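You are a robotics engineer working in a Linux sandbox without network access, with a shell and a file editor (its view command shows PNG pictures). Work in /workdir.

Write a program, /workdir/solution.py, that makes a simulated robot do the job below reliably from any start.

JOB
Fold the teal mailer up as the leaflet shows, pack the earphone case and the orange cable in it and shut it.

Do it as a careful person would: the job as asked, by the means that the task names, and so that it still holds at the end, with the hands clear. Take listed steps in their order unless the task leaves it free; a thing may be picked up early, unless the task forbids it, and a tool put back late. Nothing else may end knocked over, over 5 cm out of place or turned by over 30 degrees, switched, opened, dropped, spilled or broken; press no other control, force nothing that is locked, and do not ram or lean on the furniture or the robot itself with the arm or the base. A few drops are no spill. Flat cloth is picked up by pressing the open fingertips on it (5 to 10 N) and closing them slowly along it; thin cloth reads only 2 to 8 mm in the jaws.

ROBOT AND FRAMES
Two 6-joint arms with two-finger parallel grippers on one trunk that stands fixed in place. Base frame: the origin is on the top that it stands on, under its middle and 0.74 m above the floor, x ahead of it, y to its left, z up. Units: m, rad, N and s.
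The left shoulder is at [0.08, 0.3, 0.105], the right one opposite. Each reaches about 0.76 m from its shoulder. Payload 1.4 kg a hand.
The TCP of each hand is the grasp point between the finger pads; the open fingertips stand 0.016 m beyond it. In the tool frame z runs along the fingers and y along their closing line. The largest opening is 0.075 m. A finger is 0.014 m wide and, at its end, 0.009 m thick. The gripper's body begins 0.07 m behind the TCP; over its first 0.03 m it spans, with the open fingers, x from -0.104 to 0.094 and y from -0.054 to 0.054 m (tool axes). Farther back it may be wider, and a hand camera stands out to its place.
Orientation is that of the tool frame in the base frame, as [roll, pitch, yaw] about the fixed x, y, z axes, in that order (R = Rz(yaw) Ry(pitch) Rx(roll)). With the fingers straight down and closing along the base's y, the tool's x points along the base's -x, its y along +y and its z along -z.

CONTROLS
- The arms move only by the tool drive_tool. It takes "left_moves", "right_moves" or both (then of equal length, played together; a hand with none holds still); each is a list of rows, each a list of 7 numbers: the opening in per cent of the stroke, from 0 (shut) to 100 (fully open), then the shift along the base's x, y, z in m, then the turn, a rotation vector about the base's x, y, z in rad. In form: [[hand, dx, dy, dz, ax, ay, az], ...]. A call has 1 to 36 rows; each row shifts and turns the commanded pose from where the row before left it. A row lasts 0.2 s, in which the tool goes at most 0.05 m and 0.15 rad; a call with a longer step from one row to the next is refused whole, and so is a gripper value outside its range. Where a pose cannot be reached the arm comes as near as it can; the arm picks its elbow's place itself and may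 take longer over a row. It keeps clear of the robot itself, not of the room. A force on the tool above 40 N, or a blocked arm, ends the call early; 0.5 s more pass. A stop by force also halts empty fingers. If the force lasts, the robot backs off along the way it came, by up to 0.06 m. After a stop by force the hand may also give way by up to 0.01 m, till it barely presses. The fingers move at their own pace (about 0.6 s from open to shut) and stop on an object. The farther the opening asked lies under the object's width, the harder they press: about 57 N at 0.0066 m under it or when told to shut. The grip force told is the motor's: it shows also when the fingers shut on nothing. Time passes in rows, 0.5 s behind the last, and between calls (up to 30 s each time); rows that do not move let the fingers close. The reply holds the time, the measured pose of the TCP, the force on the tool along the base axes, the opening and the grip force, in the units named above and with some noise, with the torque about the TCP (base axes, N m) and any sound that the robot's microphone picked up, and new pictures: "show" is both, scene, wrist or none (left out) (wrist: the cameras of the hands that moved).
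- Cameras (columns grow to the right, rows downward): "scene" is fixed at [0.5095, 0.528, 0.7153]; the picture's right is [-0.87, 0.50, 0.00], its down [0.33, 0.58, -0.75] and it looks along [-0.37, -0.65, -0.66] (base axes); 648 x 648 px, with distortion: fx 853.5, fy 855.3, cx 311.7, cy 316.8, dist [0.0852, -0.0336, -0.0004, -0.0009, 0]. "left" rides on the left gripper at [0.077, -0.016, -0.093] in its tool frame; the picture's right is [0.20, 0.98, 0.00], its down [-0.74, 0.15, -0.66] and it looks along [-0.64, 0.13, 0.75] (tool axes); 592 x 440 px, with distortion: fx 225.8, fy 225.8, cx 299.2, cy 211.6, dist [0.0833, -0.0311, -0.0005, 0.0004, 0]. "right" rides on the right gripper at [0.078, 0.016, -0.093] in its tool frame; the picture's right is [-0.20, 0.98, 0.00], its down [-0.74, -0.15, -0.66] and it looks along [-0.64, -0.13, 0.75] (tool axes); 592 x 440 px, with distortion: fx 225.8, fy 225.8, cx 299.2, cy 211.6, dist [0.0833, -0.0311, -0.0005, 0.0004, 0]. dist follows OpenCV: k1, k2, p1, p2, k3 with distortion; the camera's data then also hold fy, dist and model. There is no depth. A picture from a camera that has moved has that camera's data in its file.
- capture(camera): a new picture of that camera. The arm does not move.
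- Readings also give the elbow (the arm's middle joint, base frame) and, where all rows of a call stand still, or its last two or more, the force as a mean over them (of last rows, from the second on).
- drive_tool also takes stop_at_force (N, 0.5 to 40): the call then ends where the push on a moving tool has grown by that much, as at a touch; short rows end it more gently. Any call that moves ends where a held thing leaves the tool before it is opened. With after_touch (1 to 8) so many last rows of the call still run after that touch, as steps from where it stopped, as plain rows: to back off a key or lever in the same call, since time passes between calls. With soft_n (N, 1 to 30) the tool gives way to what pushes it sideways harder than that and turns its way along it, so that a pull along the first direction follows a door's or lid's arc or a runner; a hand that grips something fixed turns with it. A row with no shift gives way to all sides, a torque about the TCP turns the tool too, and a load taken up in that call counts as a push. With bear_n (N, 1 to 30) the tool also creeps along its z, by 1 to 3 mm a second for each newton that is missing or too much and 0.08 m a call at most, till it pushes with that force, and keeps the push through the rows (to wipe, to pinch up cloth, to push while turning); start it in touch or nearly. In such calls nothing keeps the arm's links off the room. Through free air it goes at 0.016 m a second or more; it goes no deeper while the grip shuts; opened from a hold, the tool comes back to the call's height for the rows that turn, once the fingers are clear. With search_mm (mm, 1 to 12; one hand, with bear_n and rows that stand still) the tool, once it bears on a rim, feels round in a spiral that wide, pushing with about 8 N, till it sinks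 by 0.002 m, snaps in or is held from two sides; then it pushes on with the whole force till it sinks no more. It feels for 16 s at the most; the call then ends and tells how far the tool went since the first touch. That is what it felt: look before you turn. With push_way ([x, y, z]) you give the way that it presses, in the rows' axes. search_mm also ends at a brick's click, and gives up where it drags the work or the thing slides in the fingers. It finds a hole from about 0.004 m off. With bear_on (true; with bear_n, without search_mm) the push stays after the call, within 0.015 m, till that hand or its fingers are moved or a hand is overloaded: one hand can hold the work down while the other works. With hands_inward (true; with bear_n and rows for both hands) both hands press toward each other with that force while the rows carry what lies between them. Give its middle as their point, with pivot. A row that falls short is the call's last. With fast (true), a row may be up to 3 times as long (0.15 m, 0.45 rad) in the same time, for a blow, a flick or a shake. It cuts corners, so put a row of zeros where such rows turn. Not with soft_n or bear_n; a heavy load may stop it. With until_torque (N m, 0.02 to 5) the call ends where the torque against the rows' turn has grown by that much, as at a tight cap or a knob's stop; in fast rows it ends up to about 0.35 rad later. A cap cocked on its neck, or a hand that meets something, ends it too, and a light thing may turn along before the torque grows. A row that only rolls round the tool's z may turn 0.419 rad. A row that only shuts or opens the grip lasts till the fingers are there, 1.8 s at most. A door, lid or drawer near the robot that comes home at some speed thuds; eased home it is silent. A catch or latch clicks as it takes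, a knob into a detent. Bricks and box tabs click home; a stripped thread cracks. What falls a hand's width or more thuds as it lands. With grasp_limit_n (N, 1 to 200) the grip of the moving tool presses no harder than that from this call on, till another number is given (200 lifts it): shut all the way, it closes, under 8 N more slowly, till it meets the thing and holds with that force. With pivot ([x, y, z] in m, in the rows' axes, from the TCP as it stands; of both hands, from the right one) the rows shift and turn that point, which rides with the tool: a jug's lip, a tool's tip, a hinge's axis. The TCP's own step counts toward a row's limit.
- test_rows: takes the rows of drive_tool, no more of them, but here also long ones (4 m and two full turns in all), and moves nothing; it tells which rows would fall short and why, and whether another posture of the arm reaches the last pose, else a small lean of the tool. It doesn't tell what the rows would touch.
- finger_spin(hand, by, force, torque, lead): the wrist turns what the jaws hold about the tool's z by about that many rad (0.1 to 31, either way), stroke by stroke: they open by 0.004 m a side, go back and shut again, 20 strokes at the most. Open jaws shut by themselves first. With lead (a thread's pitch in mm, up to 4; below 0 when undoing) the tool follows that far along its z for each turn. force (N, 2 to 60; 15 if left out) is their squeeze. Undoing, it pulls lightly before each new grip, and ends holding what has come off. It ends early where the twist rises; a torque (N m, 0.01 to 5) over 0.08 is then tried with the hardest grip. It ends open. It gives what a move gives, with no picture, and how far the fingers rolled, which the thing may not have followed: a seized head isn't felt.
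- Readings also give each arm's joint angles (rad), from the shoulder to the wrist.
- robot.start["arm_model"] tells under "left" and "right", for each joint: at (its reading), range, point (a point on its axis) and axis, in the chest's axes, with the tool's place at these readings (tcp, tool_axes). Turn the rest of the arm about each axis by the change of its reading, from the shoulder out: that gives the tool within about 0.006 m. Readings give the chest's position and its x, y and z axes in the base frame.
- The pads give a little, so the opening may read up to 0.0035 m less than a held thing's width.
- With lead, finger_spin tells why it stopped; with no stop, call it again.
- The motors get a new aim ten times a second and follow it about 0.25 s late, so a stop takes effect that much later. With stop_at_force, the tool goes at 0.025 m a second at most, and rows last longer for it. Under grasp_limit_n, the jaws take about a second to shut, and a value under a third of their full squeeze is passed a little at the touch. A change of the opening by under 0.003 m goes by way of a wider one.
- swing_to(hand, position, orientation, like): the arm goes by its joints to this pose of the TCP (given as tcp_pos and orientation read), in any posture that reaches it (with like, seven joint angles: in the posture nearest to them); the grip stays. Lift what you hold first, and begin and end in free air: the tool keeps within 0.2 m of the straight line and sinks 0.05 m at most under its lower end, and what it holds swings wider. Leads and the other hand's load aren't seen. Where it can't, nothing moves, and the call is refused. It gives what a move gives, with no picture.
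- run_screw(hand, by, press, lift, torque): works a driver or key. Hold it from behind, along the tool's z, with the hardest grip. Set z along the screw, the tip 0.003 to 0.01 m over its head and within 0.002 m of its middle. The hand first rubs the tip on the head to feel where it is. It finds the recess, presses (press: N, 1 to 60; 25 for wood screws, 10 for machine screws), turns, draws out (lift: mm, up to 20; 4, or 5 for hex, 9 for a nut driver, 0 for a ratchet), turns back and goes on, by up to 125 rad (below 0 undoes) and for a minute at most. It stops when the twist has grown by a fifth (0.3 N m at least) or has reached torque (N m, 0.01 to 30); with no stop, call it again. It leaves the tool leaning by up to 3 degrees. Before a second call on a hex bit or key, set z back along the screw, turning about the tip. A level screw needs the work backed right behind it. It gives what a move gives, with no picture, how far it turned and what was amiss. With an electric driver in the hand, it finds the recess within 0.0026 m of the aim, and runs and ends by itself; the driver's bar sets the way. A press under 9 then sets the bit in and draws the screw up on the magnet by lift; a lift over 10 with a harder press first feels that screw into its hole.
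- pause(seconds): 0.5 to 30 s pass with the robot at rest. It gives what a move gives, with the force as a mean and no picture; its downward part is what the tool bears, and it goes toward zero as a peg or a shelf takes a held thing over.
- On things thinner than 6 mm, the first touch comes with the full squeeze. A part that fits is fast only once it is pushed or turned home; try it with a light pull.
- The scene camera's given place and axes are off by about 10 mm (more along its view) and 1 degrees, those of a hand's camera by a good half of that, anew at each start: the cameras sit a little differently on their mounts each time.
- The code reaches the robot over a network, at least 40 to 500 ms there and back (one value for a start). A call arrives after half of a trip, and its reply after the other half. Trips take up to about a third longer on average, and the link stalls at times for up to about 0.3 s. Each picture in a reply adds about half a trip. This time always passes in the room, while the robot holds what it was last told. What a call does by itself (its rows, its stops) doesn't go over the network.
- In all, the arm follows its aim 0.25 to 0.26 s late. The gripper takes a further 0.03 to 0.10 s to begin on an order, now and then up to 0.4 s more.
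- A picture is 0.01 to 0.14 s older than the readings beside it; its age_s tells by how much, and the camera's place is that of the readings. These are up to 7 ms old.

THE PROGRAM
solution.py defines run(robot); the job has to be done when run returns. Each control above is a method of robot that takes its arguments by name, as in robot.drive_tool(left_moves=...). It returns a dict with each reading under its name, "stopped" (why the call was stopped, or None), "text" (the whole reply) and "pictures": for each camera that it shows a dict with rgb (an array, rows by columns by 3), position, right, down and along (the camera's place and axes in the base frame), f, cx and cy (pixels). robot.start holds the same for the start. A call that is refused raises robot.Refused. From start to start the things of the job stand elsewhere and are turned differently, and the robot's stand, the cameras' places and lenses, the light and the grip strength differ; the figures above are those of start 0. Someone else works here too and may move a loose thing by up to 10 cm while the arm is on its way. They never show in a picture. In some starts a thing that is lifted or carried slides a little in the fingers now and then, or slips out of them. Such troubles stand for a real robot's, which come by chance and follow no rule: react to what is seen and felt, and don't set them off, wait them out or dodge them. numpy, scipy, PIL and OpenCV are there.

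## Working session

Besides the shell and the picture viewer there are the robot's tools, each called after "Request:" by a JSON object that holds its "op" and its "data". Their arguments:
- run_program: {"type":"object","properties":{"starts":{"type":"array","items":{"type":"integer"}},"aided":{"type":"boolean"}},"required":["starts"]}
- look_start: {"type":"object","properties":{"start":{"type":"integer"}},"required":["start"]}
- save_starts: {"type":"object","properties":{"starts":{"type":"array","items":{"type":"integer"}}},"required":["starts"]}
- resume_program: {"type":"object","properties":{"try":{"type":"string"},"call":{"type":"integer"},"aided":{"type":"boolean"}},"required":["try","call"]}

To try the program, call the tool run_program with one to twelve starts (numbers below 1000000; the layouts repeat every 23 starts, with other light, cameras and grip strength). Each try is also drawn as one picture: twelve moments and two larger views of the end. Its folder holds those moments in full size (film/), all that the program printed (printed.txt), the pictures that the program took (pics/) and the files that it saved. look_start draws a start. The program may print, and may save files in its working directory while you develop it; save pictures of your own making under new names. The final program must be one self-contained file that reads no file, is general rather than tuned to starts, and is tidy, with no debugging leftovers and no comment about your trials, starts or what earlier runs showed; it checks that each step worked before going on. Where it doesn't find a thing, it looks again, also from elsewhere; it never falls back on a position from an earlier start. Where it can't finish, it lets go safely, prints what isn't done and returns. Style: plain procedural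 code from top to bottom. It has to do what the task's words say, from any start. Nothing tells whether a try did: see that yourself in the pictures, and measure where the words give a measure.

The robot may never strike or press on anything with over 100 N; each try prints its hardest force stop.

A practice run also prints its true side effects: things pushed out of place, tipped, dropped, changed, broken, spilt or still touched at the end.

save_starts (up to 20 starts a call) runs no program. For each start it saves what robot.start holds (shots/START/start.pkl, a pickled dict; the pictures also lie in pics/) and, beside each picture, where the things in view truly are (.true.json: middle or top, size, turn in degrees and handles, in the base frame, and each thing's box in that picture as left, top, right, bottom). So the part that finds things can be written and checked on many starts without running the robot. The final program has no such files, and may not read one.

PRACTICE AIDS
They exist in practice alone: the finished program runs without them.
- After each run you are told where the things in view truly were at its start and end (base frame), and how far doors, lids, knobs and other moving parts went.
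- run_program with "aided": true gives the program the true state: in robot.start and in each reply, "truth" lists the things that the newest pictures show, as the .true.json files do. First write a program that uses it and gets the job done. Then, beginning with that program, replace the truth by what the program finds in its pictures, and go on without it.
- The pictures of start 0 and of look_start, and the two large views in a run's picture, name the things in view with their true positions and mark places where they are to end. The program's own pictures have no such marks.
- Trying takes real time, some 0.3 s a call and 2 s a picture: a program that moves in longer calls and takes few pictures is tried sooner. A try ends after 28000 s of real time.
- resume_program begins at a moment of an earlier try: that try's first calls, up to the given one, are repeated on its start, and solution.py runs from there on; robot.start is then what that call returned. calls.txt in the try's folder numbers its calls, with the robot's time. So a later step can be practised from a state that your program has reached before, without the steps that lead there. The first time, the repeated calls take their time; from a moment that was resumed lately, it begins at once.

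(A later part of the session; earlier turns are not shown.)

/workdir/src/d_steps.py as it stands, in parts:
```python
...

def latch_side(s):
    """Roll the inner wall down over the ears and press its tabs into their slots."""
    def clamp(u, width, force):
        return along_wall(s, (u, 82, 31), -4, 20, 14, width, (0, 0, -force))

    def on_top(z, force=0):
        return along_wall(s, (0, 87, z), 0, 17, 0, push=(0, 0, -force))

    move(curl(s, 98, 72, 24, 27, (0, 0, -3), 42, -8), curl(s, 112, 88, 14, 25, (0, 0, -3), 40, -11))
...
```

```bash
cd /workdir; for s in 16 9 3 20 1; do echo "#### $s"; grep -v '^ *$' runs/078_start$s/printed.txt | awk '/== latch/{p=1} /== side|== centre/{p=0} p' | grep -vE "latch_side:(2[0-9]|3[0-9]) [lr]|==" | sed 's/latch_side/la/; s/stopped in row//; s/; the commanded.*//' | cut -c1-120; done
```

```text
#### 16
[165] la:8 l(-3,75,45) e(7,-2,-1) w48 g1 sum202.1 | 299,17,14  B=91 Cl=96 Il=16
[166] la:9 l(-6,80,34) e(6,-5,-1) w33 g1 sum230.2 | 300,15,15  Cl=98 EBl=95 EFl=92 Il=43 L=-3
[167] la:11 l(-6,86,31) e(6,-9,0) w23 g1 sum247.4 | 301,13,15  B=89 EBl=92 Il=60
[168] la:12 l(-5,87,33) e(6,-14,2) w16 g39 sum256.0 | 302,11,16  Cl=82 EBl=94 Il=83 L=-2
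[170] la:11 l(-7,86,30) e(9,-10,-2) w24 g1 sum249.3 | 302,12,16  B=87 Cl=87 EBl=92 Il=72
[171] la:12 l(-6,93,31) e(8,-12,-1) w9 g37 sum270.3 | 300,6,15  Cl=69 EBl=90 EFl=90 Il=111
[172] la:15 l(-3,92,29) e(11,-14,-3) w9 g37 sum270.3 | 300,6,15  
[173] la:15 l(11,89,21) e(25,-15,-11) w10 g6 sum269.8 | 300,7,15 tilt7 B=82 F=82
[175] la:11 l(3,90,29) e(14,-6,-3) w24 g0 sum257.0 | 287,8,12 tilt6 Il=100
[176] la:12 l(3,92,29) e(11,-10,-2) w8 g39 sum270.3 | 288,6,14 tilt6 Il=112
[177] la:15 l(6,91,26) e(15,-11,-5) w8 g39 sum270.4 | 288,6,14 tilt5 
[178] la:15 l(10,90,22) e(20,-12,-9) w9 g4 sum270.5 | 288,6,13 tilt9 Il=109
[186] LOOK la:27 285,1,9 B=82 Cl=70 EBl=90 EBr=95 EFl=90 EFr=93 F=82 Il=108 Ol=90 Wr=12
[192] LOOK la:30 285,1,9 B=83 Cl=76 EBl=90 EBr=95 EFl=90 EFr=93 F=83 Il=104 Ol=90 Wr=12
[215] la:8 r(-1,-74,48) e(7,2,2) w47 g0 sum199.9 | 294,-12,-14  Cr=88 EFr=94 Ir=22
[216] la:9 r(-4,-78,33) e(5,6,-3) w33 g1 sum232.7 | 295,-10,-15  EBr=93 Ir=54
[217] la:11 r(-4,-86,31) e(6,9,-1) w24 g2 sum249.1 | 297,-8,-16 tilt1 B=84 Cr=91 EBr=91 EFr=91 Ir=69
[218] la:12 r(-4,-90,32) e(6,15,1) w8 g41 sum270.2 | 297,0,-14  Cl=77 Cr=68 EBr=90 Il=102 Ir=112
[219] la:15 r(-1,-90,30) e(10,16,-1) w8 g40 sum270.2 | 297,0,-14  
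[220] la:15 r(7,-89,23) e(20,16,-9) w10 g9 sum269.3 | 299,-1,-14 tilt6 F=83 Ir=110
[222] la:11 r(3,-92,28) e(13,7,-4) w24 g0 sum261.8 | 289,-1,-13 tilt7 Ir=103
[223] la:12 r(3,-91,29) e(10,11,-3) w8 g41 sum270.4 | 286,-1,-13 tilt7 Ir=112
[224] la:15 r(6,-90,26) e(13,12,-6) w9 g41 sum270.4 | 286,-1,-13 tilt7 
[225] la:15 r(10,-90,23) e(20,12,-9) w10 g5 sum270.5 | 287,-1,-12 tilt10 Cr=73 Ir=108
[227] la:11 r(2,-95,28) e(12,6,-3) w24 g0 sum268.8 | 282,3,-11 tilt7 
[228] la:12 r(3,-90,30) e(10,11,-2) w9 g38 sum270.5 | 281,-1,-13 tilt6 
[229] la:15 r(6,-89,27) e(12,12,-4) w9 g37 sum270.5 | 281,-1,-13 tilt6 
[230] la:15 r(11,-89,23) e(20,12,-9) w10 g6 sum270.3 | 282,-1,-12 tilt11 Cr=74 Ir=106
[238] LOOK la:27 285,5,-8 B=83 Cl=77 Cr=73 EBl=90 EBr=90 EFl=90 EFr=90 F=83 Il=102 Ir=106 Ol=90 Or=90 Wr=12
   HEARD click, click
[244] LOOK la:30 285,5,-8 B=83 Cl=77 Cr=80 EBl=90 EBr=90 EFl=90 EFr=90 F=83 Il=102 Ir=99 Ol=90 Or=90 Wr=12
#### 9
[165] la:8 l(-1,75,46) e(3,-1,1) w48 g0 sum199.9 | 291,13,16  Cl=95 Il=15
[166] la:9 l(-3,80,36) e(3,-5,1) w33 g1 sum227.8 | 293,12,18  B=89 Cl=98 EFl=91 Il=40
[167] la:11 l(-5,87,32) e(2,-6,0) w24 g2 sum246.4 | 295,11,18  EBl=90 Il=59 L=-1
[168] la:12 l(-5,92,34) e(2,-11,2) w8 g35 sum270.4 | 294,4,16  B=88 Cl=69 Il=111
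[169] la:15 l(-2,92,31) e(5,-12,-1) w8 g35 sum270.3 | 294,4,16  EFl=90
[170] la:15 l(1,92,24) e(12,-11,-7) w10 g10 sum268.9 | 296,5,15  F=83
[172] la:11 l(-5,99,28) e(10,-7,-3) w24 g0 sum268.9 | 296,-2,15  Cl=74 Il=105
[173] la:12 l(-3,92,29) e(9,-10,-2) w9 g31 sum270.7 | 292,5,15  Cl=76
[174] la:15 l(-2,92,26) e(12,-10,-6) w9 g30 sum270.6 | 293,5,15  
[175] la:15 l(8,92,20) e(23,-11,-12) w10 g5 sum270.1 | 294,5,15 tilt7 B=83 Il=102
[177] la:11 l(-5,93,29) e(10,-5,-3) w24 g0 sum268.8 | 289,3,14  F=84
[178] la:12 l(-4,92,30) e(8,-9,-1) w9 g34 sum270.7 | 289,6,16  Il=104
[179] la:15 l(-1,92,26) e(11,-9,-5) w9 g34 sum270.6 | 289,5,16  
[180] la:15 l(10,92,19) e(23,-10,-12) w10 g7 sum270.3 | 290,5,16 tilt6 F=83
[188] LOOK la:27 284,-2,14 B=83 Cl=75 EBl=90 EBr=99 EFl=90 EFr=94 F=83 Il=104 Ol=90 Wr=9
   HEARD click, click
[194] LOOK la:30 284,-2,14 B=83 Cl=80 EBl=90 EBr=99 EFl=90 EFr=94 F=83 Il=99 Ol=90 Wr=9
[217] la:8 r(-1,-73,48) e(6,3,3) w47 g0 sum199.1 | 293,-15,-13  Ir=28
[218] la:9 r(-6,-81,33) e(5,5,-3) w33 g0 sum233.1 | 296,-13,-15  Cr=89 EBr=91 EFr=91 Ir=55 Or=89
[219] la:11 r(-5,-86,31) e(6,6,-1) w24 g1 sum248.4 | 297,-13,-15  EBr=89 EFr=89 Ir=70
[220] la:12 r(-5,-91,32) e(7,10,0) w8 g33 sum270.4 | 297,-8,-14  Cr=69 Ir=111
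[221] la:15 r(-3,-91,29) e(9,11,-3) w8 g33 sum270.4 | 297,-8,-14  
[222] la:15 r(1,-91,23) e(14,10,-8) w10 g10 sum269.3 | 299,-9,-14  F=83
[224] la:11 r(-5,-89,28) e(13,9,-4) w24 g0 sum257.2 | 294,-6,-11  Ir=100
[225] la:12 r(-4,-91,29) e(12,12,-2) w9 g32 sum270.4 | 295,-6,-13 tilt1 Ir=111
[226] la:15 r(-2,-91,25) e(14,11,-6) w9 g32 sum270.3 | 295,-6,-13  
[227] la:15 r(7,-91,19) e(26,12,-13) w9 g5 sum270.6 | 296,-6,-12 tilt9 Cr=76 Ir=104
[229] la:11 r(-2,-94,28) e(11,6,-4) w24 g0 sum268.9 | 285,-2,-11 tilt4 
[230] la:12 r(-1,-91,29) e(9,9,-2) w8 g31 sum270.6 | 285,-6,-13 tilt3 
[231] la:15 r(2,-90,25) e(12,10,-7) w8 g30 sum270.6 | 285,-6,-13 tilt2 
[232] la:15 r(10,-90,19) e(24,12,-12) w8 g51 sum270.7 | 288,-4,-12 tilt10 
[240] LOOK la:27 283,0,-9 B=83 Cl=81 Cr=75 EBl=90 EBr=90 EFl=90 EFr=90 F=83 Il=99 Ir=104 Ol=90 Or=90 Wr=9
   HEARD click, click
[246] LOOK la:30 283,0,-9 B=83 Cl=81 Cr=80 EBl=90 EBr=90 EFl=90 EFr=90 F=83 Il=99 Ir=99 Ol=90 Or=90 Wr=9
#### 3
[163] la:8 l(-2,74,46) e(6,-1,1) w48 g0 sum201.4 | 294,18,14  Cl=94 Il=17
[164] la:9 l(-4,79,34) e(7,-4,-1) w33 g1 sum230.1 | 296,17,15  B=89 Cl=98 EBl=92 EFl=90 Il=43
[165] la:11 l(-5,86,33) e(7,-7,1) w27 g2 sum244.7 | 298,15,15  EBl=89 Il=58
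[166] la:12 l(-4,91,34) e(6,-10,3) w8 g34 sum270.3 | 296,9,14  Cl=69 Il=111
[167] la:15 l(-2,90,32) e(8,-11,0) w8 g34 sum270.3 | 296,9,14  
[168] la:15 l(3,90,25) e(18,-11,-7) w9 g20 sum270.4 | 300,10,14  F=82
[170] la:11 l(-4,89,29) e(15,-7,-3) w24 g1 sum255.4 | 291,8,9  B=87 Cl=72 Il=94
[171] la:12 l(-2,92,30) e(12,-11,-1) w9 g24 sum270.3 | 293,7,13 tilt1 Cl=69 F=84 Il=111
[172] la:15 l(0,90,27) e(16,-11,-4) w9 g24 sum270.4 | 293,8,12  
[173] la:15 l(12,90,20) e(30,-13,-11) w9 g55 sum270.6 | 295,7,12 tilt8 B=83 Cl=74 F=83 Il=106
[175] la:11 l(-1,94,31) e(9,-3,-1) w24 g0 sum269.2 | 282,5,11 tilt2 Cl=73
[176] la:12 l(-1,91,31) e(9,-7,-1) w9 g28 sum270.5 | 283,8,12 tilt1 
[177] la:15 l(2,91,28) e(12,-8,-4) w9 g28 sum270.5 | 283,8,12  
[178] la:15 l(11,90,21) e(27,-11,-11) w9 g29 sum270.6 | 287,7,11 tilt9 Cl=75
[186] LOOK la:27 283,2,10 B=83 Cl=75 EBl=90 EBr=101 EFl=90 EFr=97 F=83 Il=104 Ol=90 Wr=14
   HEARD click, click
[192] LOOK la:30 283,2,10 B=83 Cl=80 EBl=90 EBr=101 EFl=90 EFr=97 F=83 Il=99 Ol=90 Wr=14
[215] la:8 r(-3,-75,46) e(4,3,0) w47 g0 sum202.1 | 297,-10,-17  Cr=81 EBr=99 Ir=31
[216] la:9 r(-5,-82,33) e(5,6,-2) w34 g0 sum231.1 | 299,-7,-18  Cr=88 EBr=91 EFr=92 Ir=54 Or=89
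[217] la:11 r(-4,-87,31) e(6,8,-1) w22 g3 sum251.6 | 300,-7,-18  EBr=93 EFr=94 Ir=72 Or=90
[218] la:12 r(-5,-94,32) e(5,12,1) w8 g42 sum270.1 | 299,0,-17  Cr=67 EBr=90 EFr=90 Ir=112
[219] la:15 r(-2,-92,29) e(7,13,-2) w8 g43 sum270.3 | 299,0,-17  
[220] la:15 r(10,-92,19) e(28,16,-13) w10 g11 sum269.8 | 306,1,-16 tilt8 Cr=69 F=83 Ir=110
[222] la:11 r(3,-93,28) e(13,8,-4) w23 g0 sum262.0 | 290,3,-14 tilt7 Ir=103
[223] la:12 r(3,-93,28) e(11,12,-3) w9 g29 sum270.3 | 289,2,-15 tilt7 Ir=112
[224] la:15 r(6,-93,24) e(14,11,-7) w9 g29 sum270.4 | 289,2,-15 tilt6 
[225] la:15 r(11,-99,20) e(23,9,-12) w22 g4 sum269.6 | 292,5,-14 tilt11 Cr=74 Ir=106
[227] la:11 r(3,-97,28) e(9,6,-3) w24 g0 sum268.8 | 281,7,-13 tilt7 
[228] la:12 r(4,-93,29) e(7,11,-2) w9 g54 sum270.5 | 280,4,-15 tilt6 
[229] la:15 r(6,-93,25) e(9,11,-7) w9 g10 sum270.4 | 280,4,-15 tilt5 
[230] la:15 r(11,-92,20) e(20,14,-11) w10 g33 sum270.5 | 286,5,-15 tilt11 
[238] LOOK la:27 281,5,-12 B=83 Cl=80 Cr=73 EBl=90 EBr=90 EFl=90 EFr=90 F=83 Il=99 Ir=106 Ol=90 Or=90 Wr=14
   HEARD click, click
[244] LOOK la:30 281,4,-12 B=83 Cl=80 Cr=80 EBl=90 EBr=90 EFl=90 EFr=90 F=83 Il=99 Ir=99 Ol=90 Or=90 Wr=14
#### 20
[164] la:8 l(-2,72,44) e(6,-3,-1) w47 g0 sum203.3 | 296,15,14  Cl=93 Il=20
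[165] la:9 l(-5,79,32) e(5,-7,-3) w33 g1 sum232.7 | 298,11,15  B=89 Cl=97 EBl=93 EFl=90 Il=46
[166] la:11 l(-5,84,31) e(6,-11,-1) w24 g2 sum247.9 | 301,9,16  EBl=92 Il=60 L=-0
[167] la:12 l(-5,91,33) e(7,-13,1) w8 g47 sum270.0 | 300,3,14  Cl=72 EBl=90 Il=108
   HEARD click, click
[168] la:15 l(-2,89,27) e(10,-14,-4) w9 g10 sum270.4 | 300,4,14  Cl=81 Il=100
[175] LOOK la:27 301,-5,13 B=88 Cl=80 EBl=90 EBr=98 EFl=90 EFr=94 F=84 Il=99 Ol=90 Wr=9
[181] LOOK la:30 301,-5,13 B=88 Cl=89 EBl=90 EBr=98 EFl=90 EFr=94 F=84 Il=91 Ol=90 Wr=9
[204] la:8 r(-4,-74,46) e(6,2,0) w48 g0 sum197.2 | 296,-17,-14  Cr=93 EBr=101 EFr=94 Ir=14
[205] la:9 r(-5,-79,35) e(6,5,-1) w34 g2 sum227.6 | 294,-15,-14  Cr=96 EBr=93 EFr=90 Ir=42
[206] la:11 r(-7,-86,31) e(5,6,-1) w22 g2 sum249.3 | 296,-14,-14  EBr=92 Ir=62
[207] la:12 r(-8,-88,32) e(4,10,0) w16 g40 sum256.1 | 296,-12,-14  Cr=82 EBr=94 EFr=92 Ir=84
[209] la:11 r(-9,-86,29) e(6,6,-3) w24 g2 sum249.5 | 297,-15,-16  Cr=85 EBr=91 F=87 Ir=75
[210] la:12 r(-7,-92,30) e(5,12,-1) w8 g43 sum270.4 | 295,-6,-15  Cr=72 EBr=90 EFr=90 Ir=108
   HEARD click, click
[211] la:15 r(-4,-92,25) e(9,12,-6) w9 g10 sum270.5 | 295,-6,-15  Cr=80 Ir=100
[218] LOOK la:27 294,2,-13 B=88 Cl=88 Cr=80 EBl=90 EBr=98 EFl=90 EFr=90 F=86 Il=91 Ir=99 Ol=90 Or=90 Wr=9
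[224] LOOK la:30 294,2,-13 B=88 Cl=88 Cr=88 EBl=90 EBr=98 EFl=90 EFr=90 F=86 Il=91 Ir=92 Ol=90 Or=90 Wr=9
#### 1
[153] la:8 l(-5,73,45) e(5,-3,0) w48 g0 sum202.2 | 297,17,13  Cl=96 EFl=96 Il=16
[154] la:9 l(-6,84,33) e(6,-4,-2) w24 g1 sum244.4 | 300,13,15  Cl=98 EBl=92 EFl=91 Il=57
[155] la:11 l(-7,84,32) e(7,-7,0) w24 g4 sum247.0 | 300,15,14  B=88
[156] la:12 l(-7,91,34) e(5,-12,3) w8 g35 sum270.1 | 298,7,13  Cl=69 EBl=90 Il=111
[157] la:15 l(-4,90,31) e(8,-13,0) w8 g34 sum270.4 | 298,7,13  
[158] la:15 l(9,89,21) e(23,-13,-11) w10 g8 sum270.0 | 300,8,13 tilt8 B=82 F=82
[160] la:11 l(1,90,29) e(14,-5,-3) w24 g0 sum260.6 | 288,8,10 tilt6 Il=102
[161] la:12 l(3,91,30) e(11,-10,-2) w9 g32 sum270.3 | 287,7,12 tilt7 Il=111
[162] la:15 l(6,90,26) e(14,-10,-6) w9 g32 sum270.4 | 287,7,12 tilt6 
[163] la:15 l(9,90,23) e(20,-11,-9) w10 g3 sum270.5 | 288,7,11 tilt10 Cl=72 Il=108
[165] la:11 l(-2,94,30) e(9,-4,-2) w24 g0 sum269.2 | 282,4,9 tilt4 
[166] la:12 l(-1,90,31) e(8,-10,-1) w9 g36 sum270.5 | 284,7,12 tilt3 
[167] la:15 l(1,91,27) e(11,-9,-4) w9 g36 sum270.6 | 285,7,12 tilt2 
[168] la:15 l(10,90,22) e(21,-10,-10) w10 g5 sum270.1 | 286,7,12 tilt9 Cl=75 Il=105
[176] LOOK la:27 282,-1,8 B=83 Cl=73 EBl=90 EBr=92 EFl=90 EFr=93 F=82 Il=106 Ol=90 Wr=9
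   HEARD click, click
[182] LOOK la:30 282,-1,8 B=83 Cl=80 EBl=90 EBr=92 EFl=90 EFr=93 F=83 Il=99 Ol=90 Wr=9
[205] la:8 r(-2,-74,45) e(6,0,0) w47 g0 sum200.3 | 295,-14,-17  Cr=88 Ir=22
[206] la:9 r(-5,-80,33) e(6,3,-2) w39 g2 sum227.7 | 295,-11,-17  B=84 EBr=90 EFr=91 Ir=50 Or=89
[207] la:11 r(-6,-85,30) e(6,7,-1) w24 g1 sum246.8 | 297,-10,-17  Cr=91 EFr=90 Ir=67
[208] la:12 r(-5,-92,31) e(6,9,0) w8 g35 sum270.3 | 297,-5,-17  Cr=69 Ir=111
[209] la:15 r(-3,-91,28) e(8,10,-3) w8 g35 sum270.4 | 297,-5,-17  Or=90
[210] la:15 r(6,-90,22) e(19,10,-10) w10 g8 sum268.9 | 300,-6,-17 tilt4 F=83
[212] la:11 r(-2,-92,27) e(12,5,-4) w24 g0 sum259.5 | 292,-2,-15 tilt3 Ir=101
[213] la:12 r(-1,-92,29) e(11,8,-3) w8 g34 sum270.4 | 292,-4,-16 tilt3 Ir=111
[214] la:15 r(1,-91,25) e(13,9,-7) w8 g35 sum270.4 | 292,-4,-16 tilt2 
[215] la:15 r(7,-90,21) e(20,11,-11) w10 g4 sum270.5 | 293,-3,-16 tilt7 Cr=75 Ir=106
[217] la:11 r(-1,-96,29) e(8,2,-3) w24 g0 sum268.8 | 286,0,-16 tilt1 
[218] la:12 r(-2,-92,30) e(7,8,-2) w9 g53 sum270.6 | 288,-3,-18  
[219] la:15 r(-1,-90,27) e(11,10,-5) w9 g54 sum270.6 | 289,-3,-17  
[220] la:15 r(11,-91,20) e(22,10,-11) w9 g7 sum270.6 | 290,-2,-17 tilt8 Cr=77 Ir=103
[228] LOOK la:27 288,2,-15 B=83 Cl=80 Cr=75 EBl=90 EBr=90 EFl=90 EFr=90 F=83 Il=99 Ir=104 Ol=90 Or=90 Wr=9
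   HEARD click, click
[234] LOOK la:30 288,2,-15 B=83 Cl=80 Cr=80 EBl=90 EBr=90 EFl=90 EFr=90 F=83 Il=99 Ir=99 Ol=90 Or=90 Wr=9
```

```bash
cd /workdir; p(){ grep -v '^ *$' runs/078_start$1/printed.txt | awk "/== $2/{p=1} /== $3/{p=0} p" | sed 's/stopped in row//; s/; the commanded.*//' | cut -c1-170; }; echo 7; p 7 find edge | head -20; echo 15;  p 15 edge front; echo 12; p 12 edge back | grep CAL; p 12 earsL sideL;
```

```text
7
== find 0
[1] find_blank:3 l(249,327,151) e(2,0,1) w75 r(-7,-196,151) e(0,-1,1) w75 | 171,-112,26  
[6] calibrate:3 l(146,124,111) e(-1,4,1) w75 r(5,-168,111) e(-1,0,1) w75 | 171,-112,26  
[10] calibrate:3 l(152,107,89) e(1,1,-1) w75 r(19,-163,91) e(-1,0,1) w75 | 171,-112,26  
[14] calibrate:3 l(116,80,101) e(1,0,1) w75 r(19,-119,99) e(0,-1,-1) w75 | 171,-112,26  
CAL [ 171.2 -111.5   25.4] [ 171. -112.   26.] edge 367.0 [ 0.8  0.   0.5 -1.2  0.2 -1.7] [-0.7 -0.4  0.8 -0.2  0.2  3.3] [-3.8  4.3  7.2 -0.  -0.4 -0.3]
== park 17
   SPOT earphone case [159.2 229.5  95.2   0.9] ('157,226,10', 94)
   SPOT earphone case [159.2 229.5  95.2   0.9] ('157,226,10', 94)
[21] pick_up:13 l(132,300,70) e(1,-1,0) w75 | 171,-112,25  
   SPOT earphone case [158.  228.   90.    0.9] ('157,226,10', 94)
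   REACH left   row 5 (row 5: the arm would meet the robot's body; short by 0.005 m and 0.0 rad)
   REACH left   row 1 (row 1: the arm would meet the robot's body; short by 0.014 m and 0.017 rad)
[25] pick_up:18 l(132,311,17) e(-2,-3,13) w75 | 171,-112,25  
   REACH left   row 1 (row 1: the arm would meet the robot's body; short by 0.014 m and 0.017 rad)
   STOP  3 (left hand): the held thing left the tool
[28] pick_up:19 l(136,319,20) e(1,6,16) w0 | 171,-112,25  
[29] pick_up:20 l(131,296,66) e(1,-4,-4) w0 | 171,-112,25  
[30] pick_up:22 l(130,296,65) e(0,-4,-5) w75 | 171,-112,25  
FAILED Traceback (most recent call last):
15
== edge 17
[18] drag:3 l(77,150,-3) e(-2,7,1) w0 r(91,-124,-1) e(3,-2,3) w0 | 252,60,28  
[19] carry:6 l(111,143,-3) e(0,2,1) w0 r(104,-122,-3) e(-1,1,1) w0 | 319,21,1  F=-2
[20] drag:5 l(91,202,55) e(0,1,-5) w0 r(106,-138,57) e(0,0,-3) w0 | 327,6,-3  
[21] bring_to_edge:3 l(12,198,110) e(3,1,0) w75 r(28,-143,110) e(3,0,0) w75 | 327,6,-3  
[26] calibrate:3 l(-46,116,110) e(2,2,0) w75 r(-36,-105,110) e(1,0,0) w75 | 327,6,-3  F=178
[30] calibrate:3 l(-9,138,56) e(0,0,-1) w50 r(3,-126,58) e(-1,-1,1) w50 | 327,6,-3  F=-2
[34] calibrate:3 l(-39,204,68) e(3,-1,-2) w75 r(-23,-195,70) e(0,0,0) w75 | 327,6,-3  F=178
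[38] calibrate:3 l(-9,156,60) e(0,0,0) w75 r(4,-143,61) e(-1,0,1) w75 | 327,6,-3  F=-2
[42] calibrate:3 l(-12,207,100) e(0,1,0) w75 r(7,-194,100) e(0,-1,0) w75 | 327,6,-3  F=178
CAL [328.3   8.1  -2.2] [325.   9.  -2.] edge 367.0 [-0.1 -0.4  0.6 -1.1 -0.2  0.7] [-0.4  0.2  0.4 -0.8 -0.1 -0.2] [-0.8 11.  19.1 -1.  -0.2 -0. ]
[46] bring_to_edge:11 l(21,165,125) e(1,0,0) w75 r(19,-166,126) e(-1,-1,1) w75 | 328,8,-2  F=-2
== back 46
[47] raise_back:16 l(106,60,29) e(2,0,4) w0 r(-161,-141,47) e(1,-1,2) w75 | 328,8,-2  
[48] raise_back:18 l(104,61,-7) e(1,0,12) w0 | 329,7,-2 tilt8 B=-4 F=-7 L=-2
[49] raise_back:19 r(-164,-91,46) e(1,-1,1) w75 | 330,8,-2 tilt8 Wr=2
[50] raise_back:20 l(6,60,43) e(0,0,-2) w0 | 330,8,-2 tilt6 B=-1 F=-2
[51] press_down:2 l(6,62,-1) e(-1,2,-3) w0 | 329,8,-2  B=6 L=2 Wr=12
[52] raise_back:22 r(-102,-79,105) e(0,-1,1) w75 | 329,8,-2  B=0 Wr=32
[53] raise_back:25 l(12,112,17) e(-1,0,1) w0 | 329,8,-2  
[54] press_down:2 l(13,114,0) e(0,2,-2) w0 | 329,8,-2  
[55] raise_back:27 r(72,-75,38) e(2,-9,-7) w75 | 329,8,-2  
[56] raise_back:29 r(-62,-166,117) e(-1,1,-1) w75 | 329,8,-2  
[57] raise_back:31 l(20,165,124) e(1,-1,-1) w75 r(19,-165,125) e(0,-1,0) w75 | 329,7,-2  
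[61] LOOK raise_back:32 329,7,-2 F=-2 Wr=32
12
CAL [338.   30.1   0.5] [341.  23.  -1.] edge 365.0 [-1.  -0.2  0.9  0.8  0.8 -0.4] [ 0.3 -0.1  0.6 -1.3 -2.   0. ] [11.5  9.6  3.6  0.  -0.2  0.5]
== earsL 96
[97] grip_front:1 r(59,-63,24) e(-3,0,2) w3 | 337,45,4  EFr=0 F=85 Wr=16
[98] fold_ears:2 l(12,186,101) e(-1,1,1) w0 | 338,45,4  
[99] fold_back_ear:5 l(-105,116,17) e(-7,3,-1) w0 | 339,44,4  B=94 EBl=-53
[100] fold_back_ear:7 l(-37,61,19) e(-9,2,-1) w0 | 350,40,5 tilt1 B=81 EBl=155 F=89
[101] push_home:4 l(-46,46,21) e(0,0,1) w0 | 346,41,5  B=78 EBl=172 F=88
[103] fold_back_ear:10 l(-18,148,50) e(-1,1,0) w0 | 346,43,4  EBl=103 EBr=-30
[104] fold_front_ear:8 l(103,111,26) e(2,1,4) w0 | 346,43,4  
[105] fold_front_ear:9 l(59,103,26) e(24,35,2) w0 | 334,29,5 tilt3 EFl=102 EFr=2
[106] push_home:4 l(58,103,25) e(18,41,1) w0 | 336,26,4 tilt10 EFl=104 F=92
[107] push_home:4 l(58,103,25) e(19,41,1) w0 | 337,26,4 tilt10 
[108] push_home:4 l(58,104,24) e(20,41,0) w0 | 337,25,4 tilt10 
[109] push_home:4 l(57,104,24) e(21,40,0) w0 | 338,25,3 tilt10 
[110] push_home:4 l(59,103,24) e(22,39,0) w0 | 338,25,3 tilt10 
[112] fold_front_ear:12 l(23,122,38) e(-2,1,-2) w0 | 338,38,4 tilt1 B=81 EFl=63 F=86
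[113] fold_front_ear:13 l(24,152,98) e(-2,0,-2) w0 | 338,38,4 tilt1 EFr=0
[114] release_front:1 r(44,-140,95) e(4,0,-5) w30 | 339,39,4  EFr=-6
[115] fold_ears:8 l(29,156,125) e(-1,1,0) w75 r(20,-175,121) e(1,0,-4) w74 | 339,39,4  
[119] LOOK fold_ears:9 339,39,4 B=80 EBl=103 EBr=-30 EFl=63 EFr=-6 F=86 Wr=16
== earsR 119
[120] grip_front:1 l(60,46,24) e(0,0,2) w2 | 336,39,3  
[121] fold_ears:2 r(8,-200,98) e(2,0,-2) w0 | 336,39,3  
[122] fold_back_ear:5 r(-101,-128,17) e(0,-1,-1) w0 | 336,40,3  EBr=-34
[123] fold_back_ear:7 r(-30,-73,22) e(-1,-1,2) w0 | 343,43,4  EBr=126
[124] push_home:4 r(-40,-65,22) e(10,-6,2) w0 | 343,43,4 tilt1 EBr=150 EFr=4
[125] push_home:4 r(-41,-65,22) e(8,-5,2) w0 | 342,44,4 tilt1 EBr=153 EFr=7 F=87
[126] push_home:4 r(-43,-63,23) e(6,-4,3) w0 | 342,44,4 tilt1 B=78 EBr=155 EFr=9
[127] push_home:4 r(-46,-62,24) e(2,-3,4) w0 | 341,44,4 tilt2 B=74 EBr=158 EFr=13
[128] push_home:4 r(-50,-64,24) e(-4,-2,4) w0 | 339,46,4 tilt6 EBr=168 EFr=16 F=92
[130] fold_back_ear:10 r(-19,-167,46) e(0,-2,-4) w0 | 338,44,4 tilt2 EBr=101 EFr=-2 F=87
[131] fold_front_ear:8 r(102,-131,25) e(1,0,3) w0 | 338,43,4  F=86
[132] fold_front_ear:9 r(36,-69,28) e(8,2,4) w0 | 333,41,3  EFr=154
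[133] push_home:4 r(37,-62,27) e(1,0,3) w0 | 333,41,3  EFr=163
[135] fold_front_ear:12 r(22,-134,35) e(0,-2,-5) w0 | 334,41,3  EFr=95
[136] fold_front_ear:13 r(22,-163,96) e(-1,-1,-4) w0 | 334,41,3  
[137] nudge_back:6 r(-90,-168,41) e(1,0,-1) w0 | 334,41,3  
[138] nudge_back:7 l(58,45,23) e(-2,2,1) w2 r(-58,-65,50) e(3,-3,0) w0 | 336,41,4 tilt3 B=92 F=87
[140] nudge_back:9 l(60,44,23) e(0,1,1) w2 r(-84,-62,44) e(1,0,-2) w0 | 336,41,4 tilt1 
[141] nudge_back:10 r(-38,-211,98) e(-1,1,-2) w0 | 336,40,4  F=85
[142] release_front:1 l(44,130,97) e(1,1,-3) w30 | 336,40,4  
[143] fold_ears:8 l(23,164,122) e(0,0,-3) w75 r(25,-166,123) e(2,0,-2) w74 | 336,40,4  
[147] LOOK fold_ears:9 336,40,4 B=92 EBl=102 EBr=101 EFl=63 EFr=95 F=85 Wr=16
```

```bash
cd /workdir; p(){ grep -v '^ *$' runs/078_start$1/printed.txt | awk "/== $2/{p=1} /== $3/{p=0} p" | sed 's/stopped in row//; s/; the commanded.*//' | cut -c1-170; }; p 12 setback earsL; for s in 16 9 3 20 1 15; do p $s setback earsR | grep -A2 -E "LOOK set_back" | grep -v ==; done; p 15 find edge | tail -5; p 16 centre XX | head -32
```

```text
== setback 84
[85] set_back:9 l(0,124,27) e(2,2,2) w0 r(-98,-164,42) e(0,1,0) w0 | 342,30,1  
[86] press_down:2 l(-1,127,-1) e(1,5,-3) w0 | 342,30,1  
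[87] set_back:12 r(-97,-63,39) e(1,-3,-3) w0 | 342,30,1  
[88] set_back:13 r(-24,-65,22) e(-11,-5,7) w0 | 344,30,2  B=144 EBl=-14 EBr=-14
[90] set_back:16 r(-91,-59,44) e(0,-1,-2) w0 | 344,30,2  B=96 EBl=-35 EBr=-35 F=72 L=-0 Wr=13
[91] set_back:18 r(-47,-209,99) e(-1,1,-1) w0 | 344,30,2  
[92] set_back:19 l(21,166,124) e(0,1,-1) w75 r(16,-166,124) e(1,-1,-1) w75 | 344,30,2  
[96] LOOK set_back:20 344,30,2 B=96 EBl=-35 EBr=-35 EFl=-22 EFr=-19 F=72 Wr=13
[99] LOOK set_back:20 355,22,2 B=95 EBl=-34 EBr=-34 EFl=-22 EFr=-18 F=72 Wr=12
[100] grip_front:1 r(57,-46,22) e(0,0,0) w2 | 354,21,4  B=92 F=86
[97] LOOK set_back:20 339,29,5 B=95 EBl=-33 EBr=-33 EFl=-22 EFr=-18 F=72 Wr=9
[98] grip_front:1 r(60,-42,24) e(0,1,2) w2 | 335,24,7 tilt1 B=92 F=86
[97] LOOK set_back:20 340,23,1 B=94 EBl=-32 EBr=-32 EFl=-23 EFr=-19 F=72 Wr=14
[98] grip_front:1 r(59,-45,22) e(0,0,0) w2 | 337,21,3  B=91 F=86
[97] LOOK set_back:20 354,29,2 B=96 EBl=-36 EBr=-36 EFl=-22 EFr=-19 F=72 Wr=9
[98] grip_front:1 r(59,-42,25) e(0,3,3) w3 | 352,27,3 tilt1 B=93 F=85
[87] LOOK set_back:20 351,32,3 B=95 EBl=-34 EBr=-34 EFl=-22 EFr=-18 F=72 Wr=8
[88] grip_front:1 r(58,-45,22) e(0,-1,0) w3 | 350,30,4  B=92 F=86
[87] LOOK set_back:20 329,7,-2 EFl=-22 EFr=-18 F=90 Wr=31
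[88] grip_front:1 r(58,-45,23) e(-2,-1,1) w2 | 326,5,-1  F=85
[10] calibrate:3 l(84,114,91) e(0,0,1) w75 r(-71,-144,90) e(1,0,0) w75 | 247,70,31  
[14] calibrate:3 l(45,91,99) e(0,2,-1) w75 r(-69,-100,100) e(-1,-1,0) w75 | 247,70,31  
CAL [249.9  67.6  30.3] [247.  70.  31.] edge 367.0 [ 0.7 -0.6  0.6 -1.1 -0.1  1.3] [-0.6  0.4  0.5 -0.5 -0.3 -0.2] [-2.1  6.  17.  -1.1 -0.2  0. ]
== park 17
   SPOT earphone case [213.4 340.6  81.3   0.9] ('214,339,10', 80)
== centre 244
[245] grip_front:1 l(58,44,24) e(-1,0,2) w2 | 283,7,-9  F=86
[246] carry:6 l(60,45,26) e(-2,-3,4) w2 r(34,-163,124) e(2,0,-1) w74 | 298,-1,-2 tilt1 
[247] release_front:1 l(43,134,101) e(2,1,1) w29 | 299,-1,-2  
[248] centre:4 l(19,168,124) e(0,1,-1) w75 r(33,-163,125) e(2,0,0) w74 | 299,-1,-2  
[252] LOOK centre:5 299,-1,-2 B=83 Cl=78 Cr=80 EBl=90 EBr=90 EFl=90 EFr=90 F=85 Il=102 Ir=99 Ol=90 Or=90 Wr=12
== case 252
   SPOT earphone case None ('229,292,10', 100)
[253] find:6 l(-49,288,142) e(1,-1,2) w75 r(-24,-289,138) e(4,1,-2) w74 | 299,-1,-2  
   SPOT earphone case [231.7 296.3 100.3   0.9] ('229,292,10', 100)
[258] pack:3 l(-42,298,134) e(-1,-1,4) w75 | 299,-1,-2  
   SPOT earphone case None ('229,292,10', 100)
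[259] find:6 l(-51,289,140) e(-1,-1,0) w75 r(-24,-290,138) e(4,0,-2) w74 | 299,-1,-2  
   SPOT earphone case [231.8 295.3  99.5   0.9] ('229,292,10', 100)
[265] pick_up:13 l(-78,294,72) e(0,1,2) w75 | 299,-1,-2  
   SPOT earphone case [231.5 295.9  99.5   0.9] ('229,292,10', 100)
[268] pick_up:18 l(-78,293,7) e(1,-1,3) w75 | 299,-1,-2  
[269] pick_up:19 l(-79,294,6) e(0,0,2) w45 | 299,-1,-2  
[270] pick_up:20 l(-79,295,70) e(0,1,0) w45 | 299,-1,-2  
[271] pack:10 l(8,32,91) e(2,0,1) w45 | 299,-1,-2  
[272] pack:11 l(13,31,11) e(0,-1,4) w45 | 299,-1,-2  
[273] pack:12 l(7,34,88) e(1,2,-2) w53 | 300,-1,-1  
   SPOT earphone case [316.   27.   90.    0.9] ('313,28,13', 89)
[276] pack:16 l(20,165,126) e(-2,1,1) w75 | 300,-1,-1  
[280] LOOK pack:17 300,-1,-1 B=83 Cl=78 Cr=80 EBl=90 EBr=90 EFl=90 EFr=90 F=85 Il=102 Ir=99 Ol=90 Or=90 Wr=12
== cable 280
   SPOT orange cable [ 238.  -432.   180.     0.5] ('237,-436,9', 178)
[281] pack:3 r(-24,-299,130) e(1,0,0) w74 | 300,-1,-1  
   SPOT orange cable [ 238.  -432.   180.     0.5] ('237,-436,9', 178)
[283] pick_up:13 r(-52,-431,70) e(2,1,0) w74 | 300,-1,-1  
   SPOT orange cable [ 238.1 -435.7  176.6    0.6] ('237,-436,9', 178)
[286] pick_up:18 r(-51,-435,6) e(3,1,2) w74 | 300,-1,-1  
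```

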